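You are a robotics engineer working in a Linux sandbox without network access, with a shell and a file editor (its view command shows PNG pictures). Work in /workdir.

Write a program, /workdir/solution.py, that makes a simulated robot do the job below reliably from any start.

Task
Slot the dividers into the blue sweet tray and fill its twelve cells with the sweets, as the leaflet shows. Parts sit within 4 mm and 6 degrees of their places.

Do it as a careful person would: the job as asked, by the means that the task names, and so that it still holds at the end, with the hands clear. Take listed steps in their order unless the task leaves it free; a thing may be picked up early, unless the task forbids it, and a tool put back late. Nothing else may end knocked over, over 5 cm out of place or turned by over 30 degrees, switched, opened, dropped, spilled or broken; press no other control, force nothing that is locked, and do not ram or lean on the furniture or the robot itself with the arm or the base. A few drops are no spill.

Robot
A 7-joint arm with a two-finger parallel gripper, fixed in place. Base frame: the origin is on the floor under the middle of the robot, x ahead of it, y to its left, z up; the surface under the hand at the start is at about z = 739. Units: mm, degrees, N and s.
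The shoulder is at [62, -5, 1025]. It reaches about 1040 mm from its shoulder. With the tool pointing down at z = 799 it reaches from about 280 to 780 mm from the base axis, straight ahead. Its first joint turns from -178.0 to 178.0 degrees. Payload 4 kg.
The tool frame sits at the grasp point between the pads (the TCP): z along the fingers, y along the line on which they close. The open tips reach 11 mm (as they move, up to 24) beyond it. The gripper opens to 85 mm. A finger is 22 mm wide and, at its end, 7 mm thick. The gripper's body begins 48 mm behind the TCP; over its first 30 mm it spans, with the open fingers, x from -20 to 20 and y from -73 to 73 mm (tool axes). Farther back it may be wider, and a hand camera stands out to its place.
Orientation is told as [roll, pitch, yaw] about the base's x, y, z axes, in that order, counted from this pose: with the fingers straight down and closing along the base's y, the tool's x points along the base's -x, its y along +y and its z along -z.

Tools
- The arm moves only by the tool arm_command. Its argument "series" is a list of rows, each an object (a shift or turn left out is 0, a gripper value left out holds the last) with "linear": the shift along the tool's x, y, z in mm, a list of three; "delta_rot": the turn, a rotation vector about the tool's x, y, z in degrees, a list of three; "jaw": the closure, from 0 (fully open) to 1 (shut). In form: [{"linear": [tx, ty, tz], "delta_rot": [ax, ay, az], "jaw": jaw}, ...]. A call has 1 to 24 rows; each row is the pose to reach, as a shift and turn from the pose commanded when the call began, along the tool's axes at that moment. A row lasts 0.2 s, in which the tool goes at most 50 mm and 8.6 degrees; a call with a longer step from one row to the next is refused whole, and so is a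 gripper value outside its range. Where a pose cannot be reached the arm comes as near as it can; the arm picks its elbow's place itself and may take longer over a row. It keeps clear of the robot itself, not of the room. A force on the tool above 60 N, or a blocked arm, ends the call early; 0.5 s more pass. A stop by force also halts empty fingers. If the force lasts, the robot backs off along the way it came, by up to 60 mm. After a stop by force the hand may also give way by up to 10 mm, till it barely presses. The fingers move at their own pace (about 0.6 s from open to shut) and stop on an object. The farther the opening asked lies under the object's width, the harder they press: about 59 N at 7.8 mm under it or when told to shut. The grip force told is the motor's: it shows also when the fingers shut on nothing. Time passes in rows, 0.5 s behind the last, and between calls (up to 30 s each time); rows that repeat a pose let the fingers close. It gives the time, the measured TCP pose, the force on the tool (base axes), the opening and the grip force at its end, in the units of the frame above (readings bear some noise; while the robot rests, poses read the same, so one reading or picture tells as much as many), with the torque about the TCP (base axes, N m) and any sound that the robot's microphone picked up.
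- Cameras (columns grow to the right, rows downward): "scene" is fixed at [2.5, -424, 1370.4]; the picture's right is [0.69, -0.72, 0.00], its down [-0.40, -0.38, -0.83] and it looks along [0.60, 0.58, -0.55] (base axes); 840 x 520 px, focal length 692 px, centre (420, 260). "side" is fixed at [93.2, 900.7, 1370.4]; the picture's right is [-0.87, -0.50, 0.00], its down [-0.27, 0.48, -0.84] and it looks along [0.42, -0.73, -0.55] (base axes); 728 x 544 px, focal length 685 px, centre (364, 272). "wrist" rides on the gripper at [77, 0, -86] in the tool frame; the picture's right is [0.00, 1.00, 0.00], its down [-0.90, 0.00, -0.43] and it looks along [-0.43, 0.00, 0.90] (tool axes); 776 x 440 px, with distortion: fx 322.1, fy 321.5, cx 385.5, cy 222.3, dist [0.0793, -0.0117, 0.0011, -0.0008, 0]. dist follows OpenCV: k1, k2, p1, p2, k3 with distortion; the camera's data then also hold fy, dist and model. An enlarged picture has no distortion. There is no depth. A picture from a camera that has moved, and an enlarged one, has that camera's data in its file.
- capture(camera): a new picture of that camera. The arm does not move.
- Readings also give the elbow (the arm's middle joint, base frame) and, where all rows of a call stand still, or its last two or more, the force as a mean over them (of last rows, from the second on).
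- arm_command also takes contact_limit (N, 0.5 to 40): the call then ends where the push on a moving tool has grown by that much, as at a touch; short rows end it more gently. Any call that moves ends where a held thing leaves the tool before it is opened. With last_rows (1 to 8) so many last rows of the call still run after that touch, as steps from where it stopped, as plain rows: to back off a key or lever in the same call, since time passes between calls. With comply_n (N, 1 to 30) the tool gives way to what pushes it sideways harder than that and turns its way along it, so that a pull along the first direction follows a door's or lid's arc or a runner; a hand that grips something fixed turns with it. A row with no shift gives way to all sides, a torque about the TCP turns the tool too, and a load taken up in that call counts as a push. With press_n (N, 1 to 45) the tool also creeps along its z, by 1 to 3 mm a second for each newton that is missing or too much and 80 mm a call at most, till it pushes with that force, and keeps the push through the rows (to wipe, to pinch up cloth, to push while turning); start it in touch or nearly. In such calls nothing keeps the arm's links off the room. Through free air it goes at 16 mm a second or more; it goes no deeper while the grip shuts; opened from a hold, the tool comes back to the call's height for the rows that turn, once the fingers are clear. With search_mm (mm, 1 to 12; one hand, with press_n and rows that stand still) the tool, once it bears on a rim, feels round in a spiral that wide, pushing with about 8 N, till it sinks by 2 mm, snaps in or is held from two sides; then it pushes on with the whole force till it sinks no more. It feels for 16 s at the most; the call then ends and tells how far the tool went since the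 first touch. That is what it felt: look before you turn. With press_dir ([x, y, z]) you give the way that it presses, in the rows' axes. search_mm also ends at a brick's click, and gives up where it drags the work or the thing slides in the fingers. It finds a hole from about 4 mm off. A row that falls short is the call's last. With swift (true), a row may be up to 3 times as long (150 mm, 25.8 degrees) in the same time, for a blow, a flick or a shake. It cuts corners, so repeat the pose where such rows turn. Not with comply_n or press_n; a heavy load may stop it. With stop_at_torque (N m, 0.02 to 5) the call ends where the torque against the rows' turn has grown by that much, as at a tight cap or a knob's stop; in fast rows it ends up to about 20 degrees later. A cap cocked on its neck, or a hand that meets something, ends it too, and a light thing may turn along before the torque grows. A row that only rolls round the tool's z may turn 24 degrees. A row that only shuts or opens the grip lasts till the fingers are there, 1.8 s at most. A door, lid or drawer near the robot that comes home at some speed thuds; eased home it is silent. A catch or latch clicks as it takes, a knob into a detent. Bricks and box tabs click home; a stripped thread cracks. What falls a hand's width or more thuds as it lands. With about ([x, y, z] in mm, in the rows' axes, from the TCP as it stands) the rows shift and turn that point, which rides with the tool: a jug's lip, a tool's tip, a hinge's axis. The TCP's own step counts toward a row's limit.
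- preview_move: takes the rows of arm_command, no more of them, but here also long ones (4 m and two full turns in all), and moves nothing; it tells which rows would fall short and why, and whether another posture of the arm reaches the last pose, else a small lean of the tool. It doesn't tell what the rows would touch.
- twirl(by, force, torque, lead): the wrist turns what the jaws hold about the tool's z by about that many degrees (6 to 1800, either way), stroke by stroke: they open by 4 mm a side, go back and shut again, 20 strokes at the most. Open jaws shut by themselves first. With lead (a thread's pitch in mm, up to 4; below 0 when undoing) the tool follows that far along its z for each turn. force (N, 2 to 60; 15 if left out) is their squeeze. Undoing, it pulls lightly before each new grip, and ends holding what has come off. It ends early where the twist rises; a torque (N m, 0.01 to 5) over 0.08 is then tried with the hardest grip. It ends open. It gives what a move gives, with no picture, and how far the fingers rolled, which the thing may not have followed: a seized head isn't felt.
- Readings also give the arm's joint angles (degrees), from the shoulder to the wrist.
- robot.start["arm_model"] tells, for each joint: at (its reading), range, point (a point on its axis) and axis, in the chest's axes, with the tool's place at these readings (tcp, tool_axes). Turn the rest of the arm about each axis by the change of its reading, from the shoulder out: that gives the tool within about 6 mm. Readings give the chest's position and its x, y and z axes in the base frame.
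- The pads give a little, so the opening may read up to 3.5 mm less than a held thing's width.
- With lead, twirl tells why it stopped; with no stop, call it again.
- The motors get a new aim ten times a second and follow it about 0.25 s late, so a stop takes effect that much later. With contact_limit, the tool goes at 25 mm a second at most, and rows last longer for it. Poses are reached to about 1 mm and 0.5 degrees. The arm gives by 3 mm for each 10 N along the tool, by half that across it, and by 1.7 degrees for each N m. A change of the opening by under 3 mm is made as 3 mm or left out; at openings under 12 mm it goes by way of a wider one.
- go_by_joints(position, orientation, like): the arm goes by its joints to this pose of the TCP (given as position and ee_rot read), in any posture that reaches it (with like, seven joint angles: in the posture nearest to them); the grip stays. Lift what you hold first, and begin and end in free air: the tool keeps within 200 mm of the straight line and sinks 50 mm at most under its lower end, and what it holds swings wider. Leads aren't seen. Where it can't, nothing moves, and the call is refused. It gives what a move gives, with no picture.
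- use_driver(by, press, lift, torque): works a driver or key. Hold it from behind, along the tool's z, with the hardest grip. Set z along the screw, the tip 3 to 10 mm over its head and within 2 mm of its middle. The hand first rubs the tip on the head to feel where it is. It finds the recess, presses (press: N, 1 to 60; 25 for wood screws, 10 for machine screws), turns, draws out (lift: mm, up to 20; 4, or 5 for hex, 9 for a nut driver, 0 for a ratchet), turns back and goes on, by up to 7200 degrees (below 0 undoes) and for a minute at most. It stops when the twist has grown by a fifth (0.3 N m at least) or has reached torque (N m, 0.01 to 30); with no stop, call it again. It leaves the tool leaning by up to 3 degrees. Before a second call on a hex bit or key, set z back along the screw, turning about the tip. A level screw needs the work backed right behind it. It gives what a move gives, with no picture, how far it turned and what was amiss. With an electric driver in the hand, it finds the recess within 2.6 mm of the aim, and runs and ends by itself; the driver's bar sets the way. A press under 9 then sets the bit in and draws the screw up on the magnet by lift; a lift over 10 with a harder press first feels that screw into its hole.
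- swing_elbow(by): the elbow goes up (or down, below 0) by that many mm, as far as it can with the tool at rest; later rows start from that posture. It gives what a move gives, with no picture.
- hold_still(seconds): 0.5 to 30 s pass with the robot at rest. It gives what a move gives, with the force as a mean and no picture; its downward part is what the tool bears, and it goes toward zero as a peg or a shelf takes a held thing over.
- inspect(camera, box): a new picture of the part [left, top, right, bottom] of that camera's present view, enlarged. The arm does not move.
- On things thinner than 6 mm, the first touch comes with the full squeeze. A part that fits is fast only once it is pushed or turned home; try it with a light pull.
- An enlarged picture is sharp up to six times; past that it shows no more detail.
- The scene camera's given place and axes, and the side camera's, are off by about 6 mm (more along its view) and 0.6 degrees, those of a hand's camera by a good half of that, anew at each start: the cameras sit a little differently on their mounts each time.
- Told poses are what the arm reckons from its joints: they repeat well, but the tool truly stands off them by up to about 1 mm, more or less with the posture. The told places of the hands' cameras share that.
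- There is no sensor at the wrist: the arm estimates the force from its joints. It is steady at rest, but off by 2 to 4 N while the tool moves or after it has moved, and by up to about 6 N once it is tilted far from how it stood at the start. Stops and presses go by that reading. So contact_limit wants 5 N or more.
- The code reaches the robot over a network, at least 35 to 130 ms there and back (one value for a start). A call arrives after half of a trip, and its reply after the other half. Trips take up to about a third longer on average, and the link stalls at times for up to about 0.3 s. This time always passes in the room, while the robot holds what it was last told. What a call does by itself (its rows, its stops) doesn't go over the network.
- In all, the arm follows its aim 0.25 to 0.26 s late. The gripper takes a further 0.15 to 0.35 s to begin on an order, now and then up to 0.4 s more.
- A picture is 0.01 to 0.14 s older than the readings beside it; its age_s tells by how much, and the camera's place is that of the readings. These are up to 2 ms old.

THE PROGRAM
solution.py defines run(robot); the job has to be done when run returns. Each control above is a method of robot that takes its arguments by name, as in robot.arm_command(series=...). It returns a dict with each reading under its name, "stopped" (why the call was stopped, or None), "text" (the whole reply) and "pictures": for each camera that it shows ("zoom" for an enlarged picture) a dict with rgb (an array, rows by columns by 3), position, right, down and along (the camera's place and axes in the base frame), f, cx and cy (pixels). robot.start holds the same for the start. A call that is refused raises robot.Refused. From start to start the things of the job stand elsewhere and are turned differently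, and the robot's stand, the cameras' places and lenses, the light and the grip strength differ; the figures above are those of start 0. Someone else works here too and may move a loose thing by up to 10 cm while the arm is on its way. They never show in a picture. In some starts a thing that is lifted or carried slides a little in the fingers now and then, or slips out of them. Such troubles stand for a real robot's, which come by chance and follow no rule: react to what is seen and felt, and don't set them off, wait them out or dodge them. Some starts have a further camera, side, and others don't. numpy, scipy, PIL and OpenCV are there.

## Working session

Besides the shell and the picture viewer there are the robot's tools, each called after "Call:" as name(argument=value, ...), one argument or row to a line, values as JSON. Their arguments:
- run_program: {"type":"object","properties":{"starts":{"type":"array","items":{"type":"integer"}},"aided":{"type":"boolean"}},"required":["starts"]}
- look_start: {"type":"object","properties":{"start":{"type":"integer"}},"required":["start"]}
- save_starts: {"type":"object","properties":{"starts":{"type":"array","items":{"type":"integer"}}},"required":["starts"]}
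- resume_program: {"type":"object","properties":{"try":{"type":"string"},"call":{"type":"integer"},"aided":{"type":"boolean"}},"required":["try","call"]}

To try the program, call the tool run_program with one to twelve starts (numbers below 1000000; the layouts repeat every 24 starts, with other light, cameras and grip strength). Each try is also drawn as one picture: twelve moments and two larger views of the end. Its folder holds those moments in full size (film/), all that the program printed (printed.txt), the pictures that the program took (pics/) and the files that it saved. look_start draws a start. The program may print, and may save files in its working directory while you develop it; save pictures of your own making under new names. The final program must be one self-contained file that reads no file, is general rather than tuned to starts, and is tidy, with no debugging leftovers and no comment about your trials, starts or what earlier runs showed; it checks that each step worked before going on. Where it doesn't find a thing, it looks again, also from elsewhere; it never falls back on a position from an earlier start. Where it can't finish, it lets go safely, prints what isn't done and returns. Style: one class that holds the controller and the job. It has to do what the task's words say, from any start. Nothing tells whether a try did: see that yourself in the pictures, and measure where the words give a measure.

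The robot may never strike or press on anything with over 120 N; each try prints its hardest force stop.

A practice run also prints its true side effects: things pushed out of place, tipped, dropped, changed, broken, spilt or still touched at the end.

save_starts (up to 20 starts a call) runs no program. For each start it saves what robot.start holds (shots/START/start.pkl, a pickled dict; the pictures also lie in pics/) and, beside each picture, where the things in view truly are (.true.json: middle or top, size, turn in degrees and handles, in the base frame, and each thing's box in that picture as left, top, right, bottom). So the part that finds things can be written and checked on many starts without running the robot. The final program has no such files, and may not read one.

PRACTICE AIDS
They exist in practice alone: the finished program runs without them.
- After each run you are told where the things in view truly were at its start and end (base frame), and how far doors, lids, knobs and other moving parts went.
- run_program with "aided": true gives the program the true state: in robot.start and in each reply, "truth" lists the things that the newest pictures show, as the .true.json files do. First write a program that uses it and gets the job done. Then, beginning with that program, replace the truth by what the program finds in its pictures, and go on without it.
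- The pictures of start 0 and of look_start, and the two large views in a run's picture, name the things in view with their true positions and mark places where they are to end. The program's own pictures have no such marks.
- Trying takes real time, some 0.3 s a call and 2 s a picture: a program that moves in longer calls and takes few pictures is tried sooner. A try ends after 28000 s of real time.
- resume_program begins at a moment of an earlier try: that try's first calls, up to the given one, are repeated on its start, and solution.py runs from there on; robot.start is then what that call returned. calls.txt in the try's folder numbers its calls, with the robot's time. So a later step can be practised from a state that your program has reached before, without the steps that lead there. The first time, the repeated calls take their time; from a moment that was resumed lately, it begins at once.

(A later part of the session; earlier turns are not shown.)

Call:
run_program(
  starts=[400,401,402,403,404,405,406,407,408,409,410,411],
)

```text
start 400: the program ran to its end; ended at 657 s after 451 calls; force stops 0; side effects: none; picture: runs/040_start400/film.png
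truly, at the start (base frame, mm): blue sweet tray middle [670.0, -37.0, 755.0], turned -102.0 degrees; long divider middle [520.0, 12.0, 759.0], turned -106.0 degrees; long divider middle [548.0, 4.0, 759.0], turned -106.0 degrees; short divider middle [437.0, 35.0, 759.0], turned -106.0 degrees; short divider middle [465.0, 27.0, 759.0], turned -106.0 degrees; short divider middle [492.0, 19.0, 759.0], turned -106.0 degrees; coconut tart middle [463.0, 170.0, 751.0], turned 74.0 degrees; coconut drop middle [892.0, 202.0, 754.0], turned -68.0 degrees; pink coconut square middle [528.0, 173.0, 754.0], turned 179.0 degrees; coconut tart middle [642.0, 254.0, 751.0], turned -148.0 degrees; pink coconut square middle [529.0, 245.0, 754.0], turned 160.0 degrees; tamarind ball middle [746.0, 162.0, 755.0], turned -56.0 degrees; tamarind ball middle [614.0, -299.0, 755.0], turned -51.0 degrees; pink coconut square middle [673.0, -205.0, 754.0], turned -97.0 degrees; coconut tart middle [385.0, -205.0, 751.0], turned 98.0 degrees; pink coconut square middle [685.0, -278.0, 754.0], turned -99.0 degrees
truly, at the end (base frame, mm): blue sweet tray middle [668.0, -35.0, 755.0], turned -102.0 degrees; long divider middle [638.0, -28.0, 758.0], turned -102.0 degrees; long divider middle [698.0, -41.0, 758.0], turned -102.0 degrees; short divider middle [655.0, -94.0, 758.0], turned 167.0 degrees; short divider middle [668.0, -35.0, 758.0], turned 167.0 degrees; short divider middle [681.0, 25.0, 758.0], turned 168.0 degrees; coconut tart middle [629.0, 68.0, 755.0], turned 78.0 degrees; coconut drop middle [614.0, 7.0, 758.0], turned -139.0 degrees; pink coconut square middle [688.0, 55.0, 758.0], turned 167.0 degrees; coconut tart middle [747.0, 42.0, 755.0], turned -145.0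 degrees; pink coconut square middle [601.0, -51.0, 758.0], turned 78.0 degrees; tamarind ball middle [674.0, -4.0, 759.0], turned -37.0 degrees; tamarind ball middle [663.0, -63.0, 759.0], turned -81.0 degrees; pink coconut square middle [734.0, -18.0, 758.0], turned -12.0 degrees; coconut tart middle [589.0, -110.0, 755.0], turned 72.0 degrees; pink coconut square middle [648.0, -124.0, 758.0], turned -102.0 degrees
The tray is filled.
real 642 cpu 40

start 401: the program ran to its end; ended at 684 s after 455 calls; force stops 0; side effects: none; picture: runs/040_start401/film.png
truly, at the start (base frame, mm): blue sweet tray middle [608.0, 387.0, 764.0], turned -78.0 degrees; long divider middle [447.0, 382.0, 768.0], turned -78.0 degrees; long divider middle [476.0, 389.0, 768.0], turned -78.0 degrees; short divider middle [362.0, 364.0, 768.0], turned -78.0 degrees; short divider middle [391.0, 370.0, 768.0], turned -78.0 degrees; short divider middle [419.0, 376.0, 768.0], turned -78.0 degrees; coconut tart middle [318.0, 655.0, 760.0], turned 152.0 degrees; coconut drop middle [513.0, 588.0, 763.0], turned -27.0 degrees; pink coconut square middle [346.0, 571.0, 763.0], turned 15.0 degrees; coconut tart middle [507.0, 704.0, 760.0], turned -105.0 degrees; pink coconut square middle [439.0, 590.0, 763.0], turned -152.0 degrees; tamarind ball middle [582.0, 628.0, 764.0], turned -82.0 degrees; tamarind ball middle [385.0, 203.0, 764.0], turned -135.0 degrees; pink coconut square middle [761.0, 232.0, 763.0], turned 63.0 degrees; coconut tart middle [474.0, 78.0, 760.0], turned 140.0 degrees; pink coconut square middle [453.0, 193.0, 763.0], turned 81.0 degrees
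truly, at the end (base frame, mm): blue sweet tray middle [609.0, 391.0, 764.0], turned -78.0 degrees; long divider middle [580.0, 385.0, 767.0], turned -78.0 degrees; long divider middle [639.0, 398.0, 767.0], turned -78.0 degrees; short divider middle [622.0, 332.0, 767.0], turned -168.0 degrees; short divider middle [610.0, 391.0, 767.0], turned -168.0 degrees; short divider middle [596.0, 450.0, 767.0], turned -168.0 degrees; coconut tart middle [530.0, 467.0, 764.0], turned 133.0 degrees; coconut drop middle [541.0, 409.0, 767.0], turned -13.0 degrees; pink coconut square middle [556.0, 348.0, 767.0], turned 12.0 degrees; coconut tart middle [569.0, 288.0, 764.0], turned -108.0 degrees; pink coconut square middle [591.0, 481.0, 767.0], turned -168.0 degrees; tamarind ball middle [602.0, 422.0, 768.0], turned -74.0 degrees; tamarind ball middle [616.0, 361.0, 768.0], turned -109.0 degrees; pink coconut square middle [663.0, 433.0, 767.0], turned 102.0 degrees; coconut tart middle [689.0, 314.0, 764.0], turned -177.0 degrees; pink coconut square middle [629.0, 301.0, 767.0], turned 102.0 degrees
The tray is filled.
real 664 cpu 44

start 402: the program ran to its end; ended at 586 s after 387 calls; force stops 0; side effects: none; picture: runs/040_start402/film.png
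truly, at the start (base frame, mm): blue sweet tray middle [749.0, 83.0, 756.0], turned -94.0 degrees; long divider middle [594.0, 95.0, 760.0], turned -94.0 degrees; long divider middle [622.0, 93.0, 760.0], turned -94.0 degrees; short divider middle [507.0, 102.0, 760.0], turned -94.0 degrees; short divider middle [536.0, 99.0, 760.0], turned -94.0 degrees; short divider middle [565.0, 97.0, 760.0], turned -94.0 degrees; coconut tart middle [688.0, 343.0, 752.0], turned 5.0 degrees; coconut drop middle [866.0, 371.0, 755.0], turned 29.0 degrees; pink coconut square middle [704.0, 260.0, 755.0], turned -177.0 degrees; coconut tart middle [598.0, 301.0, 752.0], turned -98.0 degrees; pink coconut square middle [503.0, 298.0, 755.0], turned -34.0 degrees; tamarind ball middle [818.0, 305.0, 756.0], turned -86.0 degrees; tamarind ball middle [674.0, -203.0, 756.0], turned -23.0 degrees; pink coconut square middle [828.0, -154.0, 755.0], turned 167.0 degrees; coconut tart middle [566.0, -79.0, 752.0], turned -167.0 degrees; pink coconut square middle [735.0, -216.0, 755.0], turned 166.0 degrees
truly, at the end (base frame, mm): blue sweet tray middle [751.0, 84.0, 756.0], turned -94.0 degrees; long divider middle [720.0, 87.0, 759.0], turned -94.0 degrees; long divider middle [781.0, 82.0, 759.0], turned -94.0 degrees; short divider middle [746.0, 24.0, 759.0], turned 176.0 degrees; short divider middle [750.0, 85.0, 759.0], turned 176.0 degrees; short divider middle [755.0, 146.0, 759.0], turned 176.0 degrees; coconut tart middle [818.0, 171.0, 756.0], turned 17.0 degrees; coconut drop middle [693.0, 117.0, 759.0], turned -48.0 degrees; pink coconut square middle [815.0, 110.0, 759.0], turned 86.0 degrees; coconut tart middle [697.0, 180.0, 756.0], turned -89.0 degrees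; pink coconut square middle [758.0, 176.0, 759.0], turned -94.0 degrees; tamarind ball middle [753.0, 116.0, 760.0], turned -58.0 degrees; tamarind ball middle [749.0, 53.0, 760.0], turned -55.0 degrees; pink coconut square middle [745.0, -7.0, 759.0], turned 176.0 degrees; coconut tart middle [806.0, -11.0, 756.0], turned 158.0 degrees; pink coconut square middle [688.0, 59.0, 759.0], turned 86.0 degrees
The tray is filled.
real 590 cpu 26

start 403: the program ran to its end; ended at 618 s after 428 calls; force stops 0; side effects: none; picture: runs/040_start403/film.png
truly, at the start (base frame, mm): blue sweet tray middle [430.0, 569.0, 749.0], turned 1.0 degrees; long divider middle [419.0, 387.0, 753.0], turned -5.0 degrees; long divider middle [422.0, 416.0, 753.0], turned -5.0 degrees; short divider middle [411.0, 300.0, 753.0], turned -5.0 degrees; short divider middle [413.0, 329.0, 753.0], turned -5.0 degrees; short divider middle [416.0, 358.0, 753.0], turned -5.0 degrees; coconut tart middle [132.0, 370.0, 745.0], turned 175.0 degrees; coconut drop middle [249.0, 296.0, 748.0], turned -176.0 degrees; pink coconut square middle [180.0, 688.0, 748.0], turned -27.0 degrees; coconut tart middle [223.0, 564.0, 745.0], turned 57.0 degrees; pink coconut square middle [214.0, 355.0, 748.0], turned -79.0 degrees; tamarind ball middle [257.0, 472.0, 749.0], turned -105.0 degrees; tamarind ball middle [590.0, 400.0, 749.0], turned -56.0 degrees; pink coconut square middle [653.0, 545.0, 748.0], turned 150.0 degrees; coconut tart middle [639.0, 625.0, 745.0], turned 56.0 degrees; pink coconut square middle [633.0, 476.0, 748.0], turned -51.0 degrees
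truly, at the end (base frame, mm): blue sweet tray middle [430.0, 569.0, 749.0], turned 1.0 degrees; long divider middle [432.0, 539.0, 752.0], turned 1.0 degrees; long divider middle [429.0, 600.0, 752.0], turned 1.0 degrees; short divider middle [369.0, 568.0, 752.0], turned 92.0 degrees; short divider middle [431.0, 569.0, 752.0], turned 92.0 degrees; short divider middle [491.0, 571.0, 752.0], turned 92.0 degrees; coconut tart middle [341.0, 506.0, 749.0], turned 149.0 degrees; coconut drop middle [403.0, 507.0, 752.0], turned 173.0 degrees; pink coconut square middle [398.0, 631.0, 752.0], turned -89.0 degrees; coconut tart middle [338.0, 628.0, 749.0], turned 31.0 degrees; pink coconut square middle [339.0, 567.0, 752.0], turned -88.0 degrees; tamarind ball middle [400.0, 568.0, 753.0], turned -118.0 degrees; tamarind ball middle [462.0, 569.0, 753.0], turned -38.0 degrees; pink coconut square middle [522.0, 572.0, 752.0], turned -179.0 degrees; coconut tart middle [521.0, 632.0, 749.0], turned 59.0 degrees; pink coconut square middle [463.0, 509.0, 752.0], turned -88.0 degrees
The tray is filled.
real 620 cpu 34

start 404: the program ran to its end; ended at 606 s after 405 calls; force stops 0; side effects: none; picture: runs/040_start404/film.png
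truly, at the start (base frame, mm): blue sweet tray middle [738.0, 155.0, 754.0], turned -102.0 degrees; long divider middle [563.0, 169.0, 758.0], turned -104.0 degrees; long divider middle [591.0, 161.0, 758.0], turned -104.0 degrees; short divider middle [479.0, 190.0, 758.0], turned -104.0 degrees; short divider middle [507.0, 183.0, 758.0], turned -104.0 degrees; short divider middle [535.0, 176.0, 758.0], turned -104.0 degrees; coconut tart middle [939.0, 294.0, 750.0], turned -44.0 degrees; coconut drop middle [625.0, 334.0, 753.0], turned -176.0 degrees; pink coconut square middle [533.0, 362.0, 752.0], turned 66.0 degrees; coconut tart middle [716.0, 373.0, 750.0], turned 169.0 degrees; pink coconut square middle [564.0, 463.0, 752.0], turned -32.0 degrees; tamarind ball middle [872.0, 347.0, 754.0], turned -39.0 degrees; tamarind ball middle [655.0, -2.0, 754.0], turned -172.0 degrees; pink coconut square middle [502.0, -42.0, 752.0], turned 43.0 degrees; coconut tart middle [767.0, -60.0, 750.0], turned -8.0 degrees; pink coconut square middle [700.0, -153.0, 752.0], turned -20.0 degrees
truly, at the end (base frame, mm): blue sweet tray middle [742.0, 157.0, 754.0], turned -102.0 degrees; long divider middle [711.0, 163.0, 757.0], turned -102.0 degrees; long divider middle [771.0, 151.0, 757.0], turned -102.0 degrees; short divider middle [729.0, 97.0, 757.0], turned 168.0 degrees; short divider middle [741.0, 158.0, 757.0], turned 168.0 degrees; short divider middle [753.0, 217.0, 757.0], turned 168.0 degrees; coconut tart middle [701.0, 259.0, 754.0], turned -101.0 degrees; coconut drop middle [689.0, 201.0, 757.0], turned -174.0 degrees; pink coconut square middle [808.0, 175.0, 756.0], turned -12.0 degrees; coconut tart middle [820.0, 234.0, 754.0], turned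 171.0 degrees; pink coconut square middle [760.0, 246.0, 756.0], turned -12.0 degrees; tamarind ball middle [748.0, 188.0, 758.0], turned -127.0 degrees; tamarind ball middle [735.0, 128.0, 758.0], turned -171.0 degrees; pink coconut square middle [677.0, 139.0, 756.0], turned 78.0 degrees; coconut tart middle [783.0, 56.0, 754.0], turned 24.0 degrees; pink coconut square middle [724.0, 67.0, 756.0], turned -12.0 degrees
The tray is filled.
real 601 cpu 27

start 405: the program ran to its end; ended at 778 s after 491 calls; force stops 0; side effects: none; picture: runs/040_start405/film.png
truly, at the start (base frame, mm): blue sweet tray middle [614.0, 164.0, 760.0], turned -90.0 degrees; long divider middle [446.0, 133.0, 764.0], turned -83.0 degrees; long divider middle [474.0, 136.0, 764.0], turned -83.0 degrees; short divider middle [359.0, 122.0, 764.0], turned -83.0 degrees; short divider middle [388.0, 125.0, 764.0], turned -83.0 degrees; short divider middle [417.0, 129.0, 764.0], turned -83.0 degrees; coconut tart middle [381.0, 411.0, 756.0], turned -155.0 degrees; coconut drop middle [519.0, 408.0, 759.0], turned 108.0 degrees; pink coconut square middle [466.0, 324.0, 759.0], turned 57.0 degrees; coconut tart middle [774.0, 389.0, 756.0], turned -95.0 degrees; pink coconut square middle [389.0, 341.0, 759.0], turned 111.0 degrees; tamarind ball middle [670.0, 429.0, 760.0], turned -36.0 degrees; tamarind ball middle [423.0, -124.0, 760.0], turned 22.0 degrees; pink coconut square middle [404.0, -45.0, 759.0], turned -89.0 degrees; coconut tart middle [331.0, -130.0, 756.0], turned 44.0 degrees; pink coconut square middle [658.0, -96.0, 759.0], turned 118.0 degrees
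truly, at the end (base frame, mm): blue sweet tray middle [617.0, 167.0, 760.0], turned -89.0 degrees; long divider middle [586.0, 167.0, 763.0], turned -89.0 degrees; long divider middle [647.0, 167.0, 763.0], turned -89.0 degrees; short divider middle [617.0, 106.0, 763.0], turned -179.0 degrees; short divider middle [617.0, 167.0, 763.0], turned -179.0 degrees; short divider middle [616.0, 228.0, 763.0], turned -179.0 degrees; coconut tart middle [555.0, 258.0, 760.0], turned -170.0 degrees; coconut drop middle [556.0, 197.0, 763.0], turned 108.0 degrees; pink coconut square middle [680.0, 198.0, 763.0], turned 0.0 degrees; coconut tart middle [677.0, 259.0, 760.0], turned -80.0 degrees; pink coconut square middle [616.0, 258.0, 763.0], turned 91.0 degrees; tamarind ball middle [616.0, 198.0, 764.0], turned -25.0 degrees; tamarind ball middle [615.0, 137.0, 764.0], turned 68.0 degrees; pink coconut square middle [556.0, 135.0, 763.0], turned -89.0 degrees; coconut tart middle [557.0, 74.0, 760.0], turned -46.0 degrees; pink coconut square middle [619.0, 75.0, 763.0], turned 91.0 degrees
The tray is filled.
real 716 cpu 42

start 406: the program ran to its end; ended at 601 s after 398 calls; force stops 0; side effects: none; picture: runs/040_start406/film.png
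truly, at the start (base frame, mm): blue sweet tray middle [602.0, 311.0, 758.0], turned -43.0 degrees; long divider middle [451.0, 223.0, 762.0], turned -34.0 degrees; long divider middle [468.0, 247.0, 762.0], turned -34.0 degrees; short divider middle [403.0, 151.0, 762.0], turned -34.0 degrees; short divider middle [419.0, 175.0, 762.0], turned -34.0 degrees; short divider middle [435.0, 199.0, 762.0], turned -34.0 degrees; coconut tart middle [261.0, 290.0, 754.0], turned 125.0 degrees; coconut drop middle [303.0, 349.0, 757.0], turned -125.0 degrees; pink coconut square middle [549.0, 609.0, 756.0], turned 154.0 degrees; coconut tart middle [400.0, 514.0, 754.0], turned -117.0 degrees; pink coconut square middle [482.0, 544.0, 756.0], turned -88.0 degrees; tamarind ball middle [430.0, 436.0, 758.0], turned -149.0 degrees; tamarind ball middle [747.0, 100.0, 758.0], turned -41.0 degrees; pink coconut square middle [822.0, 212.0, 756.0], turned -93.0 degrees; coconut tart middle [656.0, 10.0, 754.0], turned 48.0 degrees; pink coconut square middle [659.0, 129.0, 756.0], turned 25.0 degrees
truly, at the end (base frame, mm): blue sweet tray middle [608.0, 312.0, 758.0], turned -43.0 degrees; long divider middle [587.0, 290.0, 761.0], turned -43.0 degrees; long divider middle [628.0, 334.0, 761.0], turned -43.0 degrees; short divider middle [563.0, 354.0, 761.0], turned 47.0 degrees; short divider middle [607.0, 312.0, 761.0], turned 47.0 degrees; short divider middle [652.0, 271.0, 761.0], turned 47.0 degrees; coconut tart middle [499.0, 330.0, 758.0], turned 158.0 degrees; coconut drop middle [543.0, 288.0, 761.0], turned -179.0 degrees; pink coconut square middle [540.0, 375.0, 760.0], turned 137.0 degrees; coconut tart middle [582.0, 419.0, 758.0], turned -84.0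 degrees; pink coconut square middle [627.0, 378.0, 760.0], turned -133.0 degrees; tamarind ball middle [585.0, 334.0, 762.0], turned 167.0 degrees; tamarind ball middle [630.0, 290.0, 762.0], turned -48.0 degrees; pink coconut square middle [588.0, 247.0, 760.0], turned -43.0 degrees; coconut tart middle [633.0, 205.0, 758.0], turned 47.0 degrees; pink coconut square middle [675.0, 251.0, 760.0], turned 47.0 degrees
The tray is filled.
real 596 cpu 26

start 407: the program ran to its end; ended at 620 s after 396 calls; force stops 0; side effects: none; picture: runs/040_start407/film.png
truly, at the start (base frame, mm): blue sweet tray middle [686.0, 30.0, 751.0], turned -103.0 degrees; long divider middle [520.0, 61.0, 755.0], turned -101.0 degrees; long divider middle [549.0, 55.0, 755.0], turned -101.0 degrees; short divider middle [435.0, 77.0, 755.0], turned -101.0 degrees; short divider middle [463.0, 71.0, 755.0], turned -101.0 degrees; short divider middle [492.0, 66.0, 755.0], turned -101.0 degrees; coconut tart middle [623.0, 339.0, 747.0], turned -25.0 degrees; coconut drop middle [719.0, 209.0, 750.0], turned 90.0 degrees; pink coconut square middle [712.0, 292.0, 750.0], turned -164.0 degrees; coconut tart middle [556.0, 246.0, 747.0], turned -87.0 degrees; pink coconut square middle [918.0, 281.0, 750.0], turned 25.0 degrees; tamarind ball middle [638.0, 222.0, 751.0], turned 25.0 degrees; tamarind ball middle [660.0, -278.0, 751.0], turned -81.0 degrees; pink coconut square middle [689.0, -179.0, 750.0], turned -158.0 degrees; coconut tart middle [420.0, -95.0, 747.0], turned -2.0 degrees; pink coconut square middle [378.0, -183.0, 750.0], turned 23.0 degrees
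truly, at the end (base frame, mm): blue sweet tray middle [685.0, 31.0, 751.0], turned -103.0 degrees; long divider middle [655.0, 38.0, 754.0], turned -102.0 degrees; long divider middle [715.0, 25.0, 754.0], turned -102.0 degrees; short divider middle [672.0, -28.0, 754.0], turned 168.0 degrees; short divider middle [685.0, 31.0, 754.0], turned 168.0 degrees; short divider middle [698.0, 91.0, 754.0], turned 168.0 degrees; coconut tart middle [645.0, 133.0, 751.0], turned -22.0 degrees; coconut drop middle [633.0, 74.0, 754.0], turned 110.0 degrees; pink coconut square middle [705.0, 120.0, 754.0], turned 168.0 degrees; coconut tart middle [765.0, 108.0, 751.0], turned -84.0 degrees; pink coconut square middle [619.0, 12.0, 754.0], turned 78.0 degrees; tamarind ball middle [693.0, 60.0, 755.0], turned 32.0 degrees; tamarind ball middle [680.0, 2.0, 755.0], turned -48.0 degrees; pink coconut square middle [751.0, 47.0, 754.0], turned 168.0 degrees; coconut tart middle [606.0, -45.0, 751.0], turned 46.0 degrees; pink coconut square middle [666.0, -59.0, 754.0], turned 78.0 degrees
The tray is filled.
real 603 cpu 24

start 408: the program ran to its end; ended at 590 s after 387 calls; force stops 0; side effects: none; picture: runs/040_start408/film.png
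truly, at the start (base frame, mm): blue sweet tray middle [654.0, 212.0, 754.0], turned -83.0 degrees; long divider middle [479.0, 218.0, 758.0], turned -93.0 degrees; long divider middle [508.0, 216.0, 758.0], turned -93.0 degrees; short divider middle [392.0, 223.0, 758.0], turned -93.0 degrees; short divider middle [421.0, 222.0, 758.0], turned -93.0 degrees; short divider middle [450.0, 220.0, 758.0], turned -93.0 degrees; coconut tart middle [432.0, 479.0, 750.0], turned -123.0 degrees; coconut drop middle [719.0, 446.0, 753.0], turned -111.0 degrees; pink coconut square middle [506.0, 498.0, 753.0], turned 100.0 degrees; coconut tart middle [412.0, 382.0, 750.0], turned 124.0 degrees; pink coconut square middle [541.0, 410.0, 753.0], turned 34.0 degrees; tamarind ball middle [643.0, 407.0, 754.0], turned -31.0 degrees; tamarind ball middle [784.0, -73.0, 754.0], turned 123.0 degrees; pink coconut square middle [405.0, 69.0, 753.0], turned 32.0 degrees; coconut tart middle [403.0, -67.0, 750.0], turned 72.0 degrees; pink coconut square middle [523.0, -81.0, 753.0], turned -7.0 degrees
truly, at the end (base frame, mm): blue sweet tray middle [657.0, 213.0, 754.0], turned -83.0 degrees; long divider middle [626.0, 209.0, 757.0], turned -83.0 degrees; long divider middle [687.0, 216.0, 757.0], turned -83.0 degrees; short divider middle [664.0, 152.0, 757.0], turned -173.0 degrees; short divider middle [657.0, 213.0, 757.0], turned -173.0 degrees; short divider middle [649.0, 273.0, 757.0], turned -174.0 degrees; coconut tart middle [586.0, 296.0, 754.0], turned -112.0 degrees; coconut drop middle [721.0, 191.0, 757.0], turned -89.0 degrees; pink coconut square middle [645.0, 305.0, 757.0], turned 97.0 degrees; coconut tart middle [706.0, 312.0, 754.0], turned 128.0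 degrees; pink coconut square middle [713.0, 252.0, 757.0], turned 8.0 degrees; tamarind ball middle [652.0, 243.0, 758.0], turned -7.0 degrees; tamarind ball middle [662.0, 183.0, 758.0], turned 179.0 degrees; pink coconut square middle [599.0, 175.0, 757.0], turned 7.0 degrees; coconut tart middle [608.0, 115.0, 754.0], turned 43.0 degrees; pink coconut square middle [668.0, 123.0, 757.0], turned 8.0 degrees
The tray is filled.
real 584 cpu 26

start 409: the program ran to its end; ended at 628 s after 423 calls; force stops 0; side effects: none; picture: runs/040_start409/film.png
truly, at the start (base frame, mm): blue sweet tray middle [708.0, 205.0, 751.0], turned -95.0 degrees; long divider middle [550.0, 218.0, 755.0], turned -100.0 degrees; long divider middle [579.0, 214.0, 755.0], turned -100.0 degrees; short divider middle [464.0, 233.0, 755.0], turned -100.0 degrees; short divider middle [493.0, 228.0, 755.0], turned -100.0 degrees; short divider middle [521.0, 223.0, 755.0], turned -100.0 degrees; coconut tart middle [488.0, 443.0, 747.0], turned -32.0 degrees; coconut drop middle [749.0, 393.0, 750.0], turned 152.0 degrees; pink coconut square middle [617.0, 393.0, 749.0], turned 111.0 degrees; coconut tart middle [787.0, 484.0, 747.0], turned -139.0 degrees; pink coconut square middle [542.0, 516.0, 749.0], turned -114.0 degrees; tamarind ball middle [619.0, 488.0, 751.0], turned -167.0 degrees; tamarind ball middle [612.0, 33.0, 751.0], turned 62.0 degrees; pink coconut square middle [699.0, 8.0, 749.0], turned -70.0 degrees; coconut tart middle [502.0, -56.0, 747.0], turned 1.0 degrees; pink coconut square middle [782.0, -67.0, 749.0], turned 144.0 degrees
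truly, at the end (base frame, mm): blue sweet tray middle [710.0, 206.0, 751.0], turned -95.0 degrees; long divider middle [680.0, 208.0, 754.0], turned -95.0 degrees; long divider middle [741.0, 203.0, 754.0], turned -95.0 degrees; short divider middle [705.0, 144.0, 754.0], turned 175.0 degrees; short divider middle [711.0, 206.0, 754.0], turned 175.0 degrees; short divider middle [716.0, 266.0, 754.0], turned 174.0 degrees; coconut tart middle [658.0, 303.0, 751.0], turned -34.0 degrees; coconut drop middle [769.0, 170.0, 754.0], turned 164.0 degrees; pink coconut square middle [719.0, 298.0, 753.0], turned 85.0 degrees; coconut tart middle [779.0, 292.0, 751.0], turned -123.0 degrees; pink coconut square middle [647.0, 182.0, 753.0], turned 175.0 degrees; tamarind ball middle [708.0, 176.0, 755.0], turned -170.0 degrees; tamarind ball middle [713.0, 237.0, 755.0], turned 101.0 degrees; pink coconut square middle [774.0, 232.0, 753.0], turned -95.0 degrees; coconut tart middle [642.0, 121.0, 751.0], turned 41.0 degrees; pink coconut square middle [703.0, 115.0, 753.0], turned 175.0 degrees
The tray is filled.
real 623 cpu 35

start 410: the program ran to its end; ended at 576 s after 385 calls; force stops 0; side effects: none; picture: runs/040_start410/film.png
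truly, at the start (base frame, mm): blue sweet tray middle [730.0, 40.0, 757.0], turned -94.0 degrees; long divider middle [556.0, 74.0, 761.0], turned -93.0 degrees; long divider middle [585.0, 72.0, 761.0], turned -93.0 degrees; short divider middle [469.0, 79.0, 761.0], turned -93.0 degrees; short divider middle [498.0, 77.0, 761.0], turned -93.0 degrees; short divider middle [527.0, 76.0, 761.0], turned -93.0 degrees; coconut tart middle [670.0, 232.0, 753.0], turned 164.0 degrees; coconut drop middle [479.0, 246.0, 756.0], turned 102.0 degrees; pink coconut square middle [514.0, 318.0, 756.0], turned 160.0 degrees; coconut tart middle [861.0, 282.0, 753.0], turned -60.0 degrees; pink coconut square middle [775.0, 220.0, 756.0], turned 30.0 degrees; tamarind ball middle [599.0, 276.0, 757.0], turned 14.0 degrees; tamarind ball middle [456.0, -241.0, 757.0], turned 10.0 degrees; pink coconut square middle [596.0, -133.0, 756.0], turned -144.0 degrees; coconut tart middle [763.0, -219.0, 753.0], turned 0.0 degrees; pink coconut square middle [680.0, -195.0, 756.0], turned -130.0 degrees
truly, at the end (base frame, mm): blue sweet tray middle [733.0, 43.0, 757.0], turned -93.0 degrees; long divider middle [703.0, 45.0, 760.0], turned -93.0 degrees; long divider middle [764.0, 41.0, 760.0], turned -93.0 degrees; short divider middle [730.0, -18.0, 760.0], turned 176.0 degrees; short divider middle [733.0, 43.0, 760.0], turned 177.0 degrees; short divider middle [737.0, 104.0, 760.0], turned 176.0 degrees; coconut tart middle [677.0, 138.0, 757.0], turned -169.0 degrees; coconut drop middle [676.0, 76.0, 760.0], turned 112.0 degrees; pink coconut square middle [739.0, 134.0, 760.0], turned 87.0 degrees; coconut tart middle [800.0, 130.0, 757.0], turned -33.0 degrees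; pink coconut square middle [796.0, 69.0, 760.0], turned -3.0 degrees; tamarind ball middle [734.0, 74.0, 761.0], turned 25.0 degrees; tamarind ball middle [731.0, 12.0, 761.0], turned -7.0 degrees; pink coconut square middle [670.0, 16.0, 760.0], turned -93.0 degrees; coconut tart middle [789.0, -52.0, 757.0], turned -33.0 degrees; pink coconut square middle [728.0, -49.0, 760.0], turned -93.0 degrees
The tray is filled.
real 558 cpu 25

start 411: the program ran to its end; ended at 607 s after 392 calls; force stops 0; side effects: none; picture: runs/040_start411/film.png
truly, at the start (base frame, mm): blue sweet tray middle [720.0, 56.0, 764.0], turned -103.0 degrees; long divider middle [561.0, 98.0, 768.0], turned -98.0 degrees; long divider middle [590.0, 94.0, 768.0], turned -98.0 degrees; short divider middle [475.0, 110.0, 768.0], turned -98.0 degrees; short divider middle [504.0, 106.0, 768.0], turned -98.0 degrees; short divider middle [532.0, 102.0, 768.0], turned -98.0 degrees; coconut tart middle [637.0, 249.0, 760.0], turned -9.0 degrees; coconut drop middle [893.0, 319.0, 763.0], turned -33.0 degrees; pink coconut square middle [511.0, 232.0, 762.0], turned -11.0 degrees; coconut tart middle [546.0, 328.0, 760.0], turned 169.0 degrees; pink coconut square middle [552.0, 393.0, 762.0], turned -3.0 degrees; tamarind ball middle [750.0, 306.0, 764.0], turned 163.0 degrees; tamarind ball middle [784.0, -138.0, 764.0], turned 104.0 degrees; pink coconut square middle [676.0, -255.0, 762.0], turned 128.0 degrees; coconut tart middle [529.0, -109.0, 760.0], turned 90.0 degrees; pink coconut square middle [516.0, -217.0, 762.0], turned -70.0 degrees
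truly, at the end (base frame, mm): blue sweet tray middle [718.0, 59.0, 764.0], turned -103.0 degrees; long divider middle [688.0, 66.0, 767.0], turned -103.0 degrees; long divider middle [747.0, 52.0, 767.0], turned -103.0 degrees; short divider middle [704.0, -1.0, 767.0], turned 167.0 degrees; short divider middle [718.0, 59.0, 767.0], turned 167.0 degrees; short divider middle [731.0, 118.0, 767.0], turned 167.0 degrees; coconut tart middle [798.0, 134.0, 764.0], turned -38.0 degrees; coconut drop middle [668.0, 101.0, 767.0], turned -110.0 degrees; pink coconut square middle [785.0, 74.0, 766.0], turned -13.0 degrees; coconut tart middle [679.0, 162.0, 764.0], turned 157.0 degrees; pink coconut square middle [739.0, 148.0, 766.0], turned -13.0 degrees; tamarind ball middle [724.0, 89.0, 768.0], turned 164.0 degrees; tamarind ball middle [711.0, 30.0, 768.0], turned 153.0 degrees; pink coconut square middle [697.0, -30.0, 766.0], turned 167.0 degrees; coconut tart middle [638.0, -17.0, 764.0], turned 137.0 degrees; pink coconut square middle [652.0, 43.0, 766.0], turned -12.0 degrees
The tray is filled.
real 582 cpu 23
```

```bash
cd /workdir && export OMP_NUM_THREADS=1; dev/E 040 2>&1 | sed 's/|\(ta\|sq\|dr\|ba\) \(ok\|T\) //g' | cut -c1-300; ls runs/040_start400/film runs/040_start400/pics | head -30; ls runs/040_start400/pics | tail -3; cat runs/040_start400/printed.txt; grep -rl "truly" runs/040_start400 | head
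```

```text
start400 take_p |18 LEFT[take_div]@209 rackT p-0.2 S |sq STOP[put_swee]@650 T |ba LEFT[take_swe]@821 nottaken@825 S nobody@894 |ba T
start401 take_p S |ta gone@410 S nobody@461 |ba nottaken@843 S nobody@916 |ba T
start402 take_p S |ba T
start403 take_p S |ta nottaken@423 S nobody@477 |ba T
start404 take_p S |ta set_do T |ta LEFT[take_swe]@360 T |ba T
start405 take_p |18 LEFT[insert_d]@169 notin@171 rackF S pl@234(2.31,t185.1]) edges lay_on pl@268(2.69,t-1.4]) faces p0.85 S |ta LEFT[take_swe]@545 T |ba SHORT[take_swe]@912 take_p T F nudge STOP[nudge]@1004 T
start406 take_p S |ta LEFT[take_swe]@379 T |ba T
start407 take_p |18 notin@179 p-0.0 S |ba T
start408 take_p S |ba T
start409 take_p S |ta LEFT[take_swe]@285 T |ta LEFT[take_swe]@381 T |ta LEFT[take_swe]@428 T |sq gone@466 S nobody@519 |ba T
start410 take_p S |ba T
start411 take_p S |ba T
runs/040_start400/film:
00_0s.png
01_23s.png
02_58s.png
03_85s.png
04_114s.png
05_161s.png
06_202s.png
07_280s.png
08_349s.png
09_435s.png
10_604s.png
11_657s.png

runs/040_start400/pics:
000_scene.json
000_scene.png
000_side.json
000_side.png
000_wrist.json
000_wrist.png
001_scene.json
001_scene.png
005_wrist.json
005_wrist.png
008_wrist.json
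008_wrist.png
010_wrist.json
010_wrist.png
013_wrist.json
497_wrist.png
499_wrist.json
499_wrist.png
The tray is filled.
real 642 cpu 40
```

```bash
cd /workdir && dev/L 040 405 903 1025 190
```

```text
 > bring_sweet ball (0.5 0)
 > choose_sweet ball (0.5 0)
 #445 arm 19 [359.3 -120.5 833.8] F [0.2 1.3 1.6] op 84.9 0 j [-104 58 -63 133 18 18 78] 
 #446 cap
 < measure ([423.7 -124.5 744.4] 0) off [1.1 -0.8 0.]
 < choose_sweet {ball [423.7 -124.5 744.4] 0}
 > take_sweet {ball [423.7 -124.5 744.4] 0} (0.5 0)
 < plan_grasp [423.7 -114.8 773.2 -90. 55. 0.] room 35.0 turn -72.5
 #447 swi 0 [359.4 -120.9 833.9] F [0. 0.5 0.8] op 84.9 0 j [-70 37 -9 134 -64 42 165] SHORT out of reach, approached as far as the arm can: row 1
 #448 arm 24 [204.2 -251.2 822.6] F [-0.9 1.3 -2.] op 50.1 0.1 j [-144 54 -53 144 -57 4 154] SHORT out of reach, approached as far as the arm can: row 13 (row 13: joint 4 at its end (1 is at
 #449 arm 6 [124.2 -251.1 941.8] F [0.8 1.4 -1.6] op 50.1 0 j [-155 20 -38 132 -36 55 137] 
 > take_posture -17.5
 #450 go_ 0 [470.4 -129.4 1045.1] F [0.7 -1. 1.5] op 50.1 0.1 j [-16 17 2 86 -1 76 1] 
 < take_posture None
 #451 arm 24 [371.5 -115.5 851.8] F [1.9 0.3 -3.4] op 50.1 0.1 j [-110 -88 -87 125 -49 47 -49] 
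 #452 arm 6 [423.2 -115.1 803.6] F [1.1 -0.1 -1.9] op 50.1 0.1 j [-115 -93 -92 116 -52 49 -54] 
 #453 arm 8 [424.4 -115.3 773.4] F [2.2 -0.9 -1.9] op 50.1 0.1 j [-115 -96 -95 115 -55 48 -56] 
 #454 cap
 < measure ([422.7 -125.2 744.4] 0) off [-1.1 -0.7 0.]
 #455 arm 1 [424.2 -114.9 772.4] F [2.1 -0.9 -1.9] op 44.1 0.1 j [-115 -96 -95 115 -55 48 -57] 
 #456 arm 1 [424.2 -114.9 772.4] F [2.3 -0.9 -1.8] op 40.8 0 j [-115 -96 -95 115 -55 48 -57] 
 #457 arm 1 [424.3 -114.8 772.4] F [2.2 -0.8 -1.7] op 39.6 4.1 j [-115 -96 -95 115 -55 48 -57] 
 #458 hol 0 [424.3 -114.9 772.4] F [2.2 -0.8 -1.7] op 39.6 4.7 j [-115 -96 -95 115 -55 48 -57] 
 < pinch None
 #459 arm 6 [423.3 -114.5 814.8] F [1.1 -0.8 -1.4] op 39.6 4.3 j [-115 -92 -91 116 -51 49 -54] 
 #460 cap
 < measure ([423. -125.1 786.] 0) off [-0.3 -0.9 0.]
 < holding True load [-17.3 0. 25.]
 < take_sweet True
 > put_sweet ball (0.5 0)
 #461 arm 15 [610.3 143.5 814.4] F [0.9 1.3 -2.] op 39.6 4.4 j [-101 -89 -94 96 -54 39 -44] 
 #462 cap
 < measure ([617.7 136.2 785.8] 0) off [-0.1 0. 0.]
 < holding True load [-17.4 0. 24.9]
 < track_tray True [616.2 166.4 744.4 1.]
 #463 arm 2 [609.1 143.6 810.5] F [0.5 1.2 -2.6] op 39.6 4.7 j [-101 -89 -94 96 -54 39 -44] 
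 #464 arm 5 [608.9 142.9 792.6] F [0.8 2. -2.4] op 39.6 4.8 j [-101 -91 -96 96 -56 37 -45] 
 #465 cap
 < measure ([616.6 135.5 764.] 0) off [0.1 -0.2 0.]
 #466 arm 1 [609. 143. 792.8] F [0.8 2. -2.2] op 42.9 0.1 j [-101 -91 -96 96 -56 37 -45] 
 #467 arm 4 [608.9 143.1 815.5] F [1.1 1. -2.1] op 42.9 0.1 j [-101 -89 -94 97 -54 38 -43] 
 < put_sweet True
 > settle ball (0.5 0)
 #468 swi 0 [609.1 143.1 815.8] F [0.1 0.8 -1.8] op 42.9 0 j [-116 -61 -138 97 41 29 -122] 
 #469 arm 10 [593.1 159.2 838.5] F [-1.1 0.1 -0.4] op 85.2 0.1 j [-141 -42 -161 92 17 38 -82] 
 #470 cap
 < track_tray True [616.3 166.7 744.4 1.]
 < measure ([615.3 136.4 747.9] 0) off [-0.6 0.2 0.]
 < misplacement 0.403 [-0.3 -1.6]
 < settle True
 < bring_sweet True
< fill None
> check_cells {((-1.5 1) (1.5 1) (-1.5 -1) (1.5 -1)) ((-0.5 1) (-1.5 0) (1.5 0) (0.5 -1)) ((0.5 1) (-0.5 -1)) ((-0.5 0) (0.5 0))}
 #471 swi 0 [593.1 159.1 838.6] F [-0.5 1.1 -2.1] op 85.2 0.1 j [-148 -41 -171 92 28 40 -90] SHORT out of reach, approached as far as the arm can: row 1
 #472 arm 12 [563.1 226.7 846.] F [0.8 0.5 0.2] op 85.2 0 j [-151 -36 -174 97 5 32 -27] 
 #473 cap
 < track_tray True [617.8 166.5 744.4 0.7]
 < measure ([676.4 258.9 747.9] 0) off [0.7 1.2 0.]
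 < misplacement 0.317 [-0.2 -1.3]
 < measure ([555.1 257.5 747.9] 0) off [-0.5 0.3 0.]
 < misplacement 0.15 [-0.3 -0.5]
 < measure ([679.4 198.1 747.9] 0.586) off [0. 2.3 0.]
 < misplacement 0.262 [-0.3 1.]
 < measure ([615.6 258.2 747.9] 1.03) off [3. -2.8 0.]
 < misplacement 0.267 [-0.2 -1.]
 < measure ([555.9 196.3 747.9] 0) off [-1.5 -0.9 0.]
 < misplacement 0.137 [-0.1 -0.5]
 < measure ([616.3 197.5 747.9] 0) off [-0.1 -0.5 0.]
 < misplacement 0.301 [-0.5 -1.1]
 #474 swi 0 [563.1 226.7 846.] F [0.9 0.5 0.2] op 85.2 0.1 j [-151 -36 -174 97 5 32 -27] SHORT out of reach, approached as far as the arm can: row 1
 #475 arm 8 [566. 105.5 846.6] F [-1. -0.2 -0.3] op 85.2 0 j [-156 -33 -161 104 -17 29 5] 
 #476 cap
 < track_tray True [617.3 167. 744.4 0.9]
 < measure ([678.7 76.2 747.9] 0) off [1. -1.2 0.]
 < misplacement 0.257 [0.2 -1.]
 < measure ([557. 74.1 747.9] 0) off [-0.7 -0.4 0.]
 < misplacement 0.201 [0.4 -0.7]
 < measure ([618.8 75.4 747.9] 1.15) off [1.1 1.9 0.]
 < misplacement 0.0441 [0.1 0.1]
 < measure ([553.4 135. 747.9] 1.1) off [0.6 -0.6 0.]
 < misplacement 0.866 [0.5 -3.4]
 < measure ([678.2 137.6 747.9] 0) off [1.5 1.2 0.]
 < misplacement 0.143 [-0.2 -0.5]
 < measure ([615.3 136.9 747.9] 0) off [0.5 0.5 0.]
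 < misplacement 0.635 [-0.5 -2.5]
 > settle square (0.5 -1)
 #477 swi 0 [566.2 105.2 846.5] F [0.1 0.6 0.9] op 85.2 0 j [-165 -32 -174 104 -1 27 -8] SHORT out of reach, approached as far as the arm can: row 1
 #478 arm 6 [504.3 134.7 846.3] F [0.3 1.5 0.1] op 85.2 0 j [-152 -28 -164 114 -9 23 -6] 
 #479 cap
 < track_tray True [617.2 166.8 744.4 0.8]
 < measure ([553.6 135. 747.9] 0.998) off [-2. 0.5 0.]
 < misplacement 0.756 [0.4 -3.]
 > nudge square [553.6 135. 774.9] [3. 0.5 0.] -0.199
 #480 swi 0 [504.3 134.7 846.2] F [0.2 1.6 0.1] op 85.2 0 j [-152 -28 -164 114 -9 23 -6] SHORT out of reach, approached as far as the arm can: row 1
 #481 arm 18 [554.2 135.2 814.5] F [-0.7 0.1 0.5] op 15.6 0.1 j [-143 -48 -138 89 -36 56 -65] 
 #482 arm 5 [553.3 135.3 800.8] F [1.1 -0.5 2.] op 15.6 0.1 j [-143 -49 -139 90 -37 54 -64] 
 #483 arm 13 [553.4 135. 799.9] F [0.6 -0.6 1.2] op 15.6 0.1 j [-143 -49 -138 90 -37 54 -64] STOP stopped in row 7: the force on the tool chang
 #484 arm 5 [556.3 135.5 799.8] F [0.1 -0.4 2.1] op 15.6 0.2 j [-143 -49 -138 89 -37 55 -64] 
 #485 arm 4 [556.9 134.9 818.5] F [1.7 0.6 -0.2] op 15.6 0.1 j [-142 -48 -137 89 -36 57 -64] 
 < nudge None
 #486 swi 0 [556.8 135.1 818.5] F [0.1 -1.1 0.5] op 15.6 0 j [-162 -42 -172 89 -6 48 -88] SHORT out of reach, approached as far as the arm can: row 1
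 #487 arm 9 [551.3 168.9 838.9] F [0.5 -0.3 -1.4] op 85.2 0 j [-132 -50 -147 79 0 61 -104] 
 #488 cap
 < track_tray True [616.2 167. 744.4 0.8]
 < measure ([555.6 134.7 747.9] 1.11) off [-3.1 1.1 0.]
 < misplacement 0.235 [0.9 -0.1]
 < settle True
< check_cells ()
> find_tray
 #489 swi 0 [551.3 168.5 839.] F [0.7 0.5 -0.8] op 85.2 0 j [-141 -47 -164 80 13 61 -115] SHORT out of reach, approached as far as the arm can: row 1
 #490 arm 15 [532.7 166.1 953.6] F [-0.4 1. 0.9] op 85.2 0.2 j [-138 -19 -154 109 -1 28 -17] 
 #491 cap
< find_tray view [616.8 166.3 744.4 0.8]
```

```bash
cd /workdir && dev/L 040 400 808 826 150; echo; dev/L 040 401 826 843 150; echo; dev/L 040 403 405 423 150
```

```text
 < measure ([613.7 -298.7 740.] 0) off [0.5 0.1 0.]
 < choose_sweet {ball [613.7 -298.7 740.] 0}
 > take_sweet {ball [613.7 -298.7 740.] 0} (0.5 0)
 < plan_grasp [610.6 -296.9 773.8 -30. 10. 0.] room 43.0 turn -1.67
 #377 arm 6 [610.4 -297.3 803.3] F [-1.2 -0.8 -1.] op 50.0 0.1 j [-24 49 6 77 -7 42 3] 
 #378 arm 8 [611.1 -296.9 773.2] F [-0.5 -1.3 0.5] op 50.0 0 j [-24 52 6 78 -7 39 3] 
 #379 cap
 < measure ([613.3 -298.6 740.] 0) off [-0.4 0.1 0.]
 #380 arm 1 [611. -296.9 773.2] F [-0.6 -1.4 0.5] op 44.0 0.1 j [-24 52 6 78 -7 39 3] 
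 #381 arm 1 [611. -296.9 773.2] F [-0.5 -1.4 0.5] op 40.8 0.1 j [-24 52 6 78 -7 39 3] 
 #382 arm 1 [611. -296.9 773.5] F [-0.5 -1.4 0.5] op 39.6 75.3 j [-24 52 6 78 -7 39 3] 
 #383 hol 0 [610.7 -296.9 773.6] F [-0.6 -1.3 0.9] op 39.6 74.7 j [-24 52 6 78 -7 39 3] 
 < pinch None
 #384 arm 6 [610.6 -297.2 793.] F [-0.4 -0.6 -1.8] op 37.2 0.3 j [-24 50 6 77 -7 42 3] STOP stopped in row 3: the held thing left the too
 #385 cap
 < measure None
 < holding False load None
 < take_sweet False
 #386 arm 1 [610.6 -297.4 793.1] F [-0.3 -0.6 -1.9] op 49.2 0.1 j [-24 50 6 77 -7 41 3] 

 < track_tray True [610.2 389.9 749.1 12.]
 < measure ([603.1 421.5 752.6] 0) off [0.3 -0.2 0.]
 < misplacement 0.471 [-1.9 -0.3]
 < settle True
 < bring_sweet True
 > bring_sweet ball (0.5 0)
 > choose_sweet ball (0.5 0)
 #390 arm 14 [327.6 165.5 862.] F [2. 0.1 -1.3] op 85.2 0.1 j [53 15 27 131 -15 30 17] 
 #391 cap
 < measure ([385.9 202. 749.1] 0) off [-0.1 -0.4 0.]
 < choose_sweet {ball [385.9 202. 749.1] 0}
 > take_sweet {ball [385.9 202. 749.1] 0} (0.5 0)
 < plan_grasp [385.9 202. 781.8 30. 0. 0.] room 56.1 turn -1.79
 #392 arm 7 [385.9 202. 811.6] F [-0.2 0.6 -0.5] op 50.0 0.1 j [49 32 24 117 -22 35 20] 
 #393 arm 8 [385.9 202.3 781.9] F [-1.5 -1.3 -0.9] op 50.0 0 j [46 35 21 118 -25 30 23] 
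 #394 cap
 < measure None
 < take_sweet False

 < track_tray True [429.6 568.8 733.9 91.5]
 < measure ([340.2 505.8 737.4] 0) off [0.4 0.4 0.]
 < misplacement 0.146 [0.4 0.4]
 < settle True
 < bring_sweet True
 > bring_sweet tart (1.5 -1)
 > choose_sweet tart (1.5 -1)
 #204 arm 15 [628.6 285. 836.5] F [-1. -0.1 0.8] op 85.2 0.1 j [18 47 -15 79 18 41 -13] 
 #205 cap
 < measure ([674.9 308. 733.9] 0) off [0.5 0.3 0.]
 < choose_sweet {tart [674.9 308. 733.9] 0}
 > take_sweet {tart [674.9 308. 733.9] 0} (1.5 -1)
 < plan_grasp [672.1 306.4 767.8 30. 10. 0.] room 35.6 turn 3.4
 #206 arm 6 [671.9 306. 797.5] F [-2.3 -1.8 1.2] op 54.3 0 j [18 58 -17 60 17 52 -6] 
 #207 arm 7 [672.1 306.2 768.1] F [-1.9 0.8 1.8] op 54.3 0 j [19 60 -16 61 18 49 -6] 
 #208 cap
 < measure None
 < take_sweet False
```

```bash
cd /workdir && for s in runs/040_start4* runs/039_start2*; do echo -n "${s#runs/}: "; grep " hol " $s/log.txt | sed 's/.*op \([0-9.]*\) \([0-9.]*\) j.*/\2/' | tail -14| tr '\n' ' '; echo; done; echo; python3 - <<'EOF'
import glob,re,numpy as np
for f in sorted(glob.glob('/workdir/runs/040*/log.txt')+glob.glob('/workdir/runs/039*/log.txt')):
    J=np.array([[int(x) for x in m.split()] for m in re.findall(r' j \[([^\]]*)\]',open(f).read())])[3:]
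    print(f.split('/')[-2],'max|j3|',np.abs(J[:,2]).max(),'min j2',J[:,1].min(),'max j4',J[:,3].max(),'min j6',J[:,5].min(),'max|j7|',np.abs(J[:,6]).max(),'swings',open(f).read().count(' swi '))
EOF
```

```text
040_start400: 1 0.7 0.3 1.7 19.4 20.9 20.4 20.2 22.2 10.7 9.4 74.7 22.4 
040_start401: 1 0.9 0.9 0.4 4 4.5 4.2 4.9 4.7 3.6 2.7 6.6 
040_start402: 1.9 1.6 2 1.4 10.0 9 8.9 9.9 8.3 9.6 8.7 10.0 
040_start403: 1.3 0.5 0.2 0.7 7 7.9 6.5 6.2 7.6 5.5 8.9 7.5 
040_start404: 1 0.4 0.3 0.5 0.8 9.7 9.8 9.5 10.1 9 9.4 5.4 4.4 
040_start405: 4 2.8 3.1 2.9 4.7 9.7 9.9 9.5 6.7 9.2 5.1 4.7 
040_start406: 2.5 2.1 0.3 1.6 18.7 19.1 18.0 18.3 14.6 18.2 10.4 8.2 
040_start407: 1.6 0.9 1.5 0.7 9.4 10.6 9.1 9.6 11.1 10.0 8.1 11.0 
040_start408: 1.1 2.3 1.3 1.6 20.3 19.0 20.8 17.1 19.7 16.0 10.9 8.4 
040_start409: 1.2 3.6 0.5 3 7.1 6.5 7.2 6.4 8.2 9.1 6.6 3.7 
040_start410: 0.3 0.4 0.8 1 3.9 3.8 3.9 4.8 4.4 4.7 4.3 5.2 
040_start411: 1 0.9 0.7 0.9 11.7 11.4 10.7 14.4 12.8 11.0 7.1 13.7 
039_start234: 2.6 2 2.2 2.9 14.3 14.2 14.5 14.7 12.9 13.4 5.8 7.7 
039_start235: 1.1 0.7 1.2 0.4 7 6.6 11.3 8.1 7.8 7.6 7.8 8.3 
039_start236: 2.8 1.7 1 1.6 12.1 12.8 11.8 12.5 11.6 9.3 6.3 5.5 
039_start237: 2.6 2.3 2 3.4 9.2 9.3 8.9 9.2 8.5 7.1 5.3 10.2 
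039_start238: 2.5 2 2.5 1.4 8.1 10.8 8.4 7.7 7.8 7.8 8.3 6.8 
039_start239: 2.7 2.7 1.6 2.2 2.2 3.5 4.5 5 4.4 6.8 7.6 4.9 3 3.2 
039_start240: 1.2 1.5 1.4 2.2 19.9 19.6 20.9 20.6 20.3 16.5 10.6 9.5 17.0 
039_start241: 0.6 0.3 0.2 0.6 9.2 9.2 8.9 9.4 8.7 8.4 4.9 6.6 
039_start242: 0.3 0.8 1.7 1 18.1 11.7 10.8 12.0 11.8 12.3 11.4 11.7 
039_start243: 2 0.7 1.4 0.9 8.7 5.3 4.4 8.2 7.5 7.2 4.2 4.3 
039_start244: 4 1.8 2.2 4.4 13.5 12.2 12.9 12.7 12.6 7.7 6.3 8.1 
039_start245: 0.8 1.3 0.9 0.4 16.2 16.0 16.3 15.4 14.1 10.1 7.2 6.5 

039_start234 max|j3| 46 min j2 12 max j4 123 min j6 20 max|j7| 108 swings 4
039_start235 max|j3| 51 min j2 1 max j4 136 min j6 18 max|j7| 103 swings 3
039_start236 max|j3| 48 min j2 5 max j4 120 min j6 11 max|j7| 107 swings 2
039_start237 max|j3| 54 min j2 -11 max j4 140 min j6 20 max|j7| 130 swings 6
039_start238 max|j3| 53 min j2 0 max j4 136 min j6 23 max|j7| 115 swings 5
039_start239 max|j3| 62 min j2 0 max j4 136 min j6 23 max|j7| 115 swings 8
039_start240 max|j3| 52 min j2 3 max j4 137 min j6 20 max|j7| 117 swings 3
039_start241 max|j3| 50 min j2 5 max j4 125 min j6 21 max|j7| 102 swings 5
039_start242 max|j3| 48 min j2 3 max j4 132 min j6 19 max|j7| 118 swings 2
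039_start243 max|j3| 66 min j2 3 max j4 118 min j6 23 max|j7| 116 swings 3
039_start244 max|j3| 47 min j2 6 max j4 123 min j6 22 max|j7| 111 swings 1
039_start245 max|j3| 45 min j2 2 max j4 127 min j6 23 max|j7| 115 swings 2
040_start400 max|j3| 59 min j2 1 max j4 131 min j6 20 max|j7| 123 swings 6
040_start401 max|j3| 54 min j2 1 max j4 131 min j6 16 max|j7| 105 swings 8
040_start402 max|j3| 54 min j2 11 max j4 123 min j6 13 max|j7| 111 swings 4
040_start403 max|j3| 52 min j2 1 max j4 136 min j6 19 max|j7| 128 swings 6
040_start404 max|j3| 53 min j2 5 max j4 121 min j6 23 max|j7| 112 swings 5
040_start405 max|j3| 174 min j2 -96 max j4 144 min j6 4 max|j7| 165 swings 19
040_start406 max|j3| 52 min j2 0 max j4 135 min j6 21 max|j7| 113 swings 4
040_start407 max|j3| 68 min j2 0 max j4 134 min j6 23 max|j7| 120 swings 5
040_start408 max|j3| 62 min j2 3 max j4 137 min j6 20 max|j7| 121 swings 4
040_start409 max|j3| 47 min j2 4 max j4 125 min j6 21 max|j7| 109 swings 1
040_start410 max|j3| 46 min j2 8 max j4 128 min j6 19 max|j7| 113 swings 2
040_start411 max|j3| 56 min j2 2 max j4 117 min j6 21 max|j7| 107 swings 5
```

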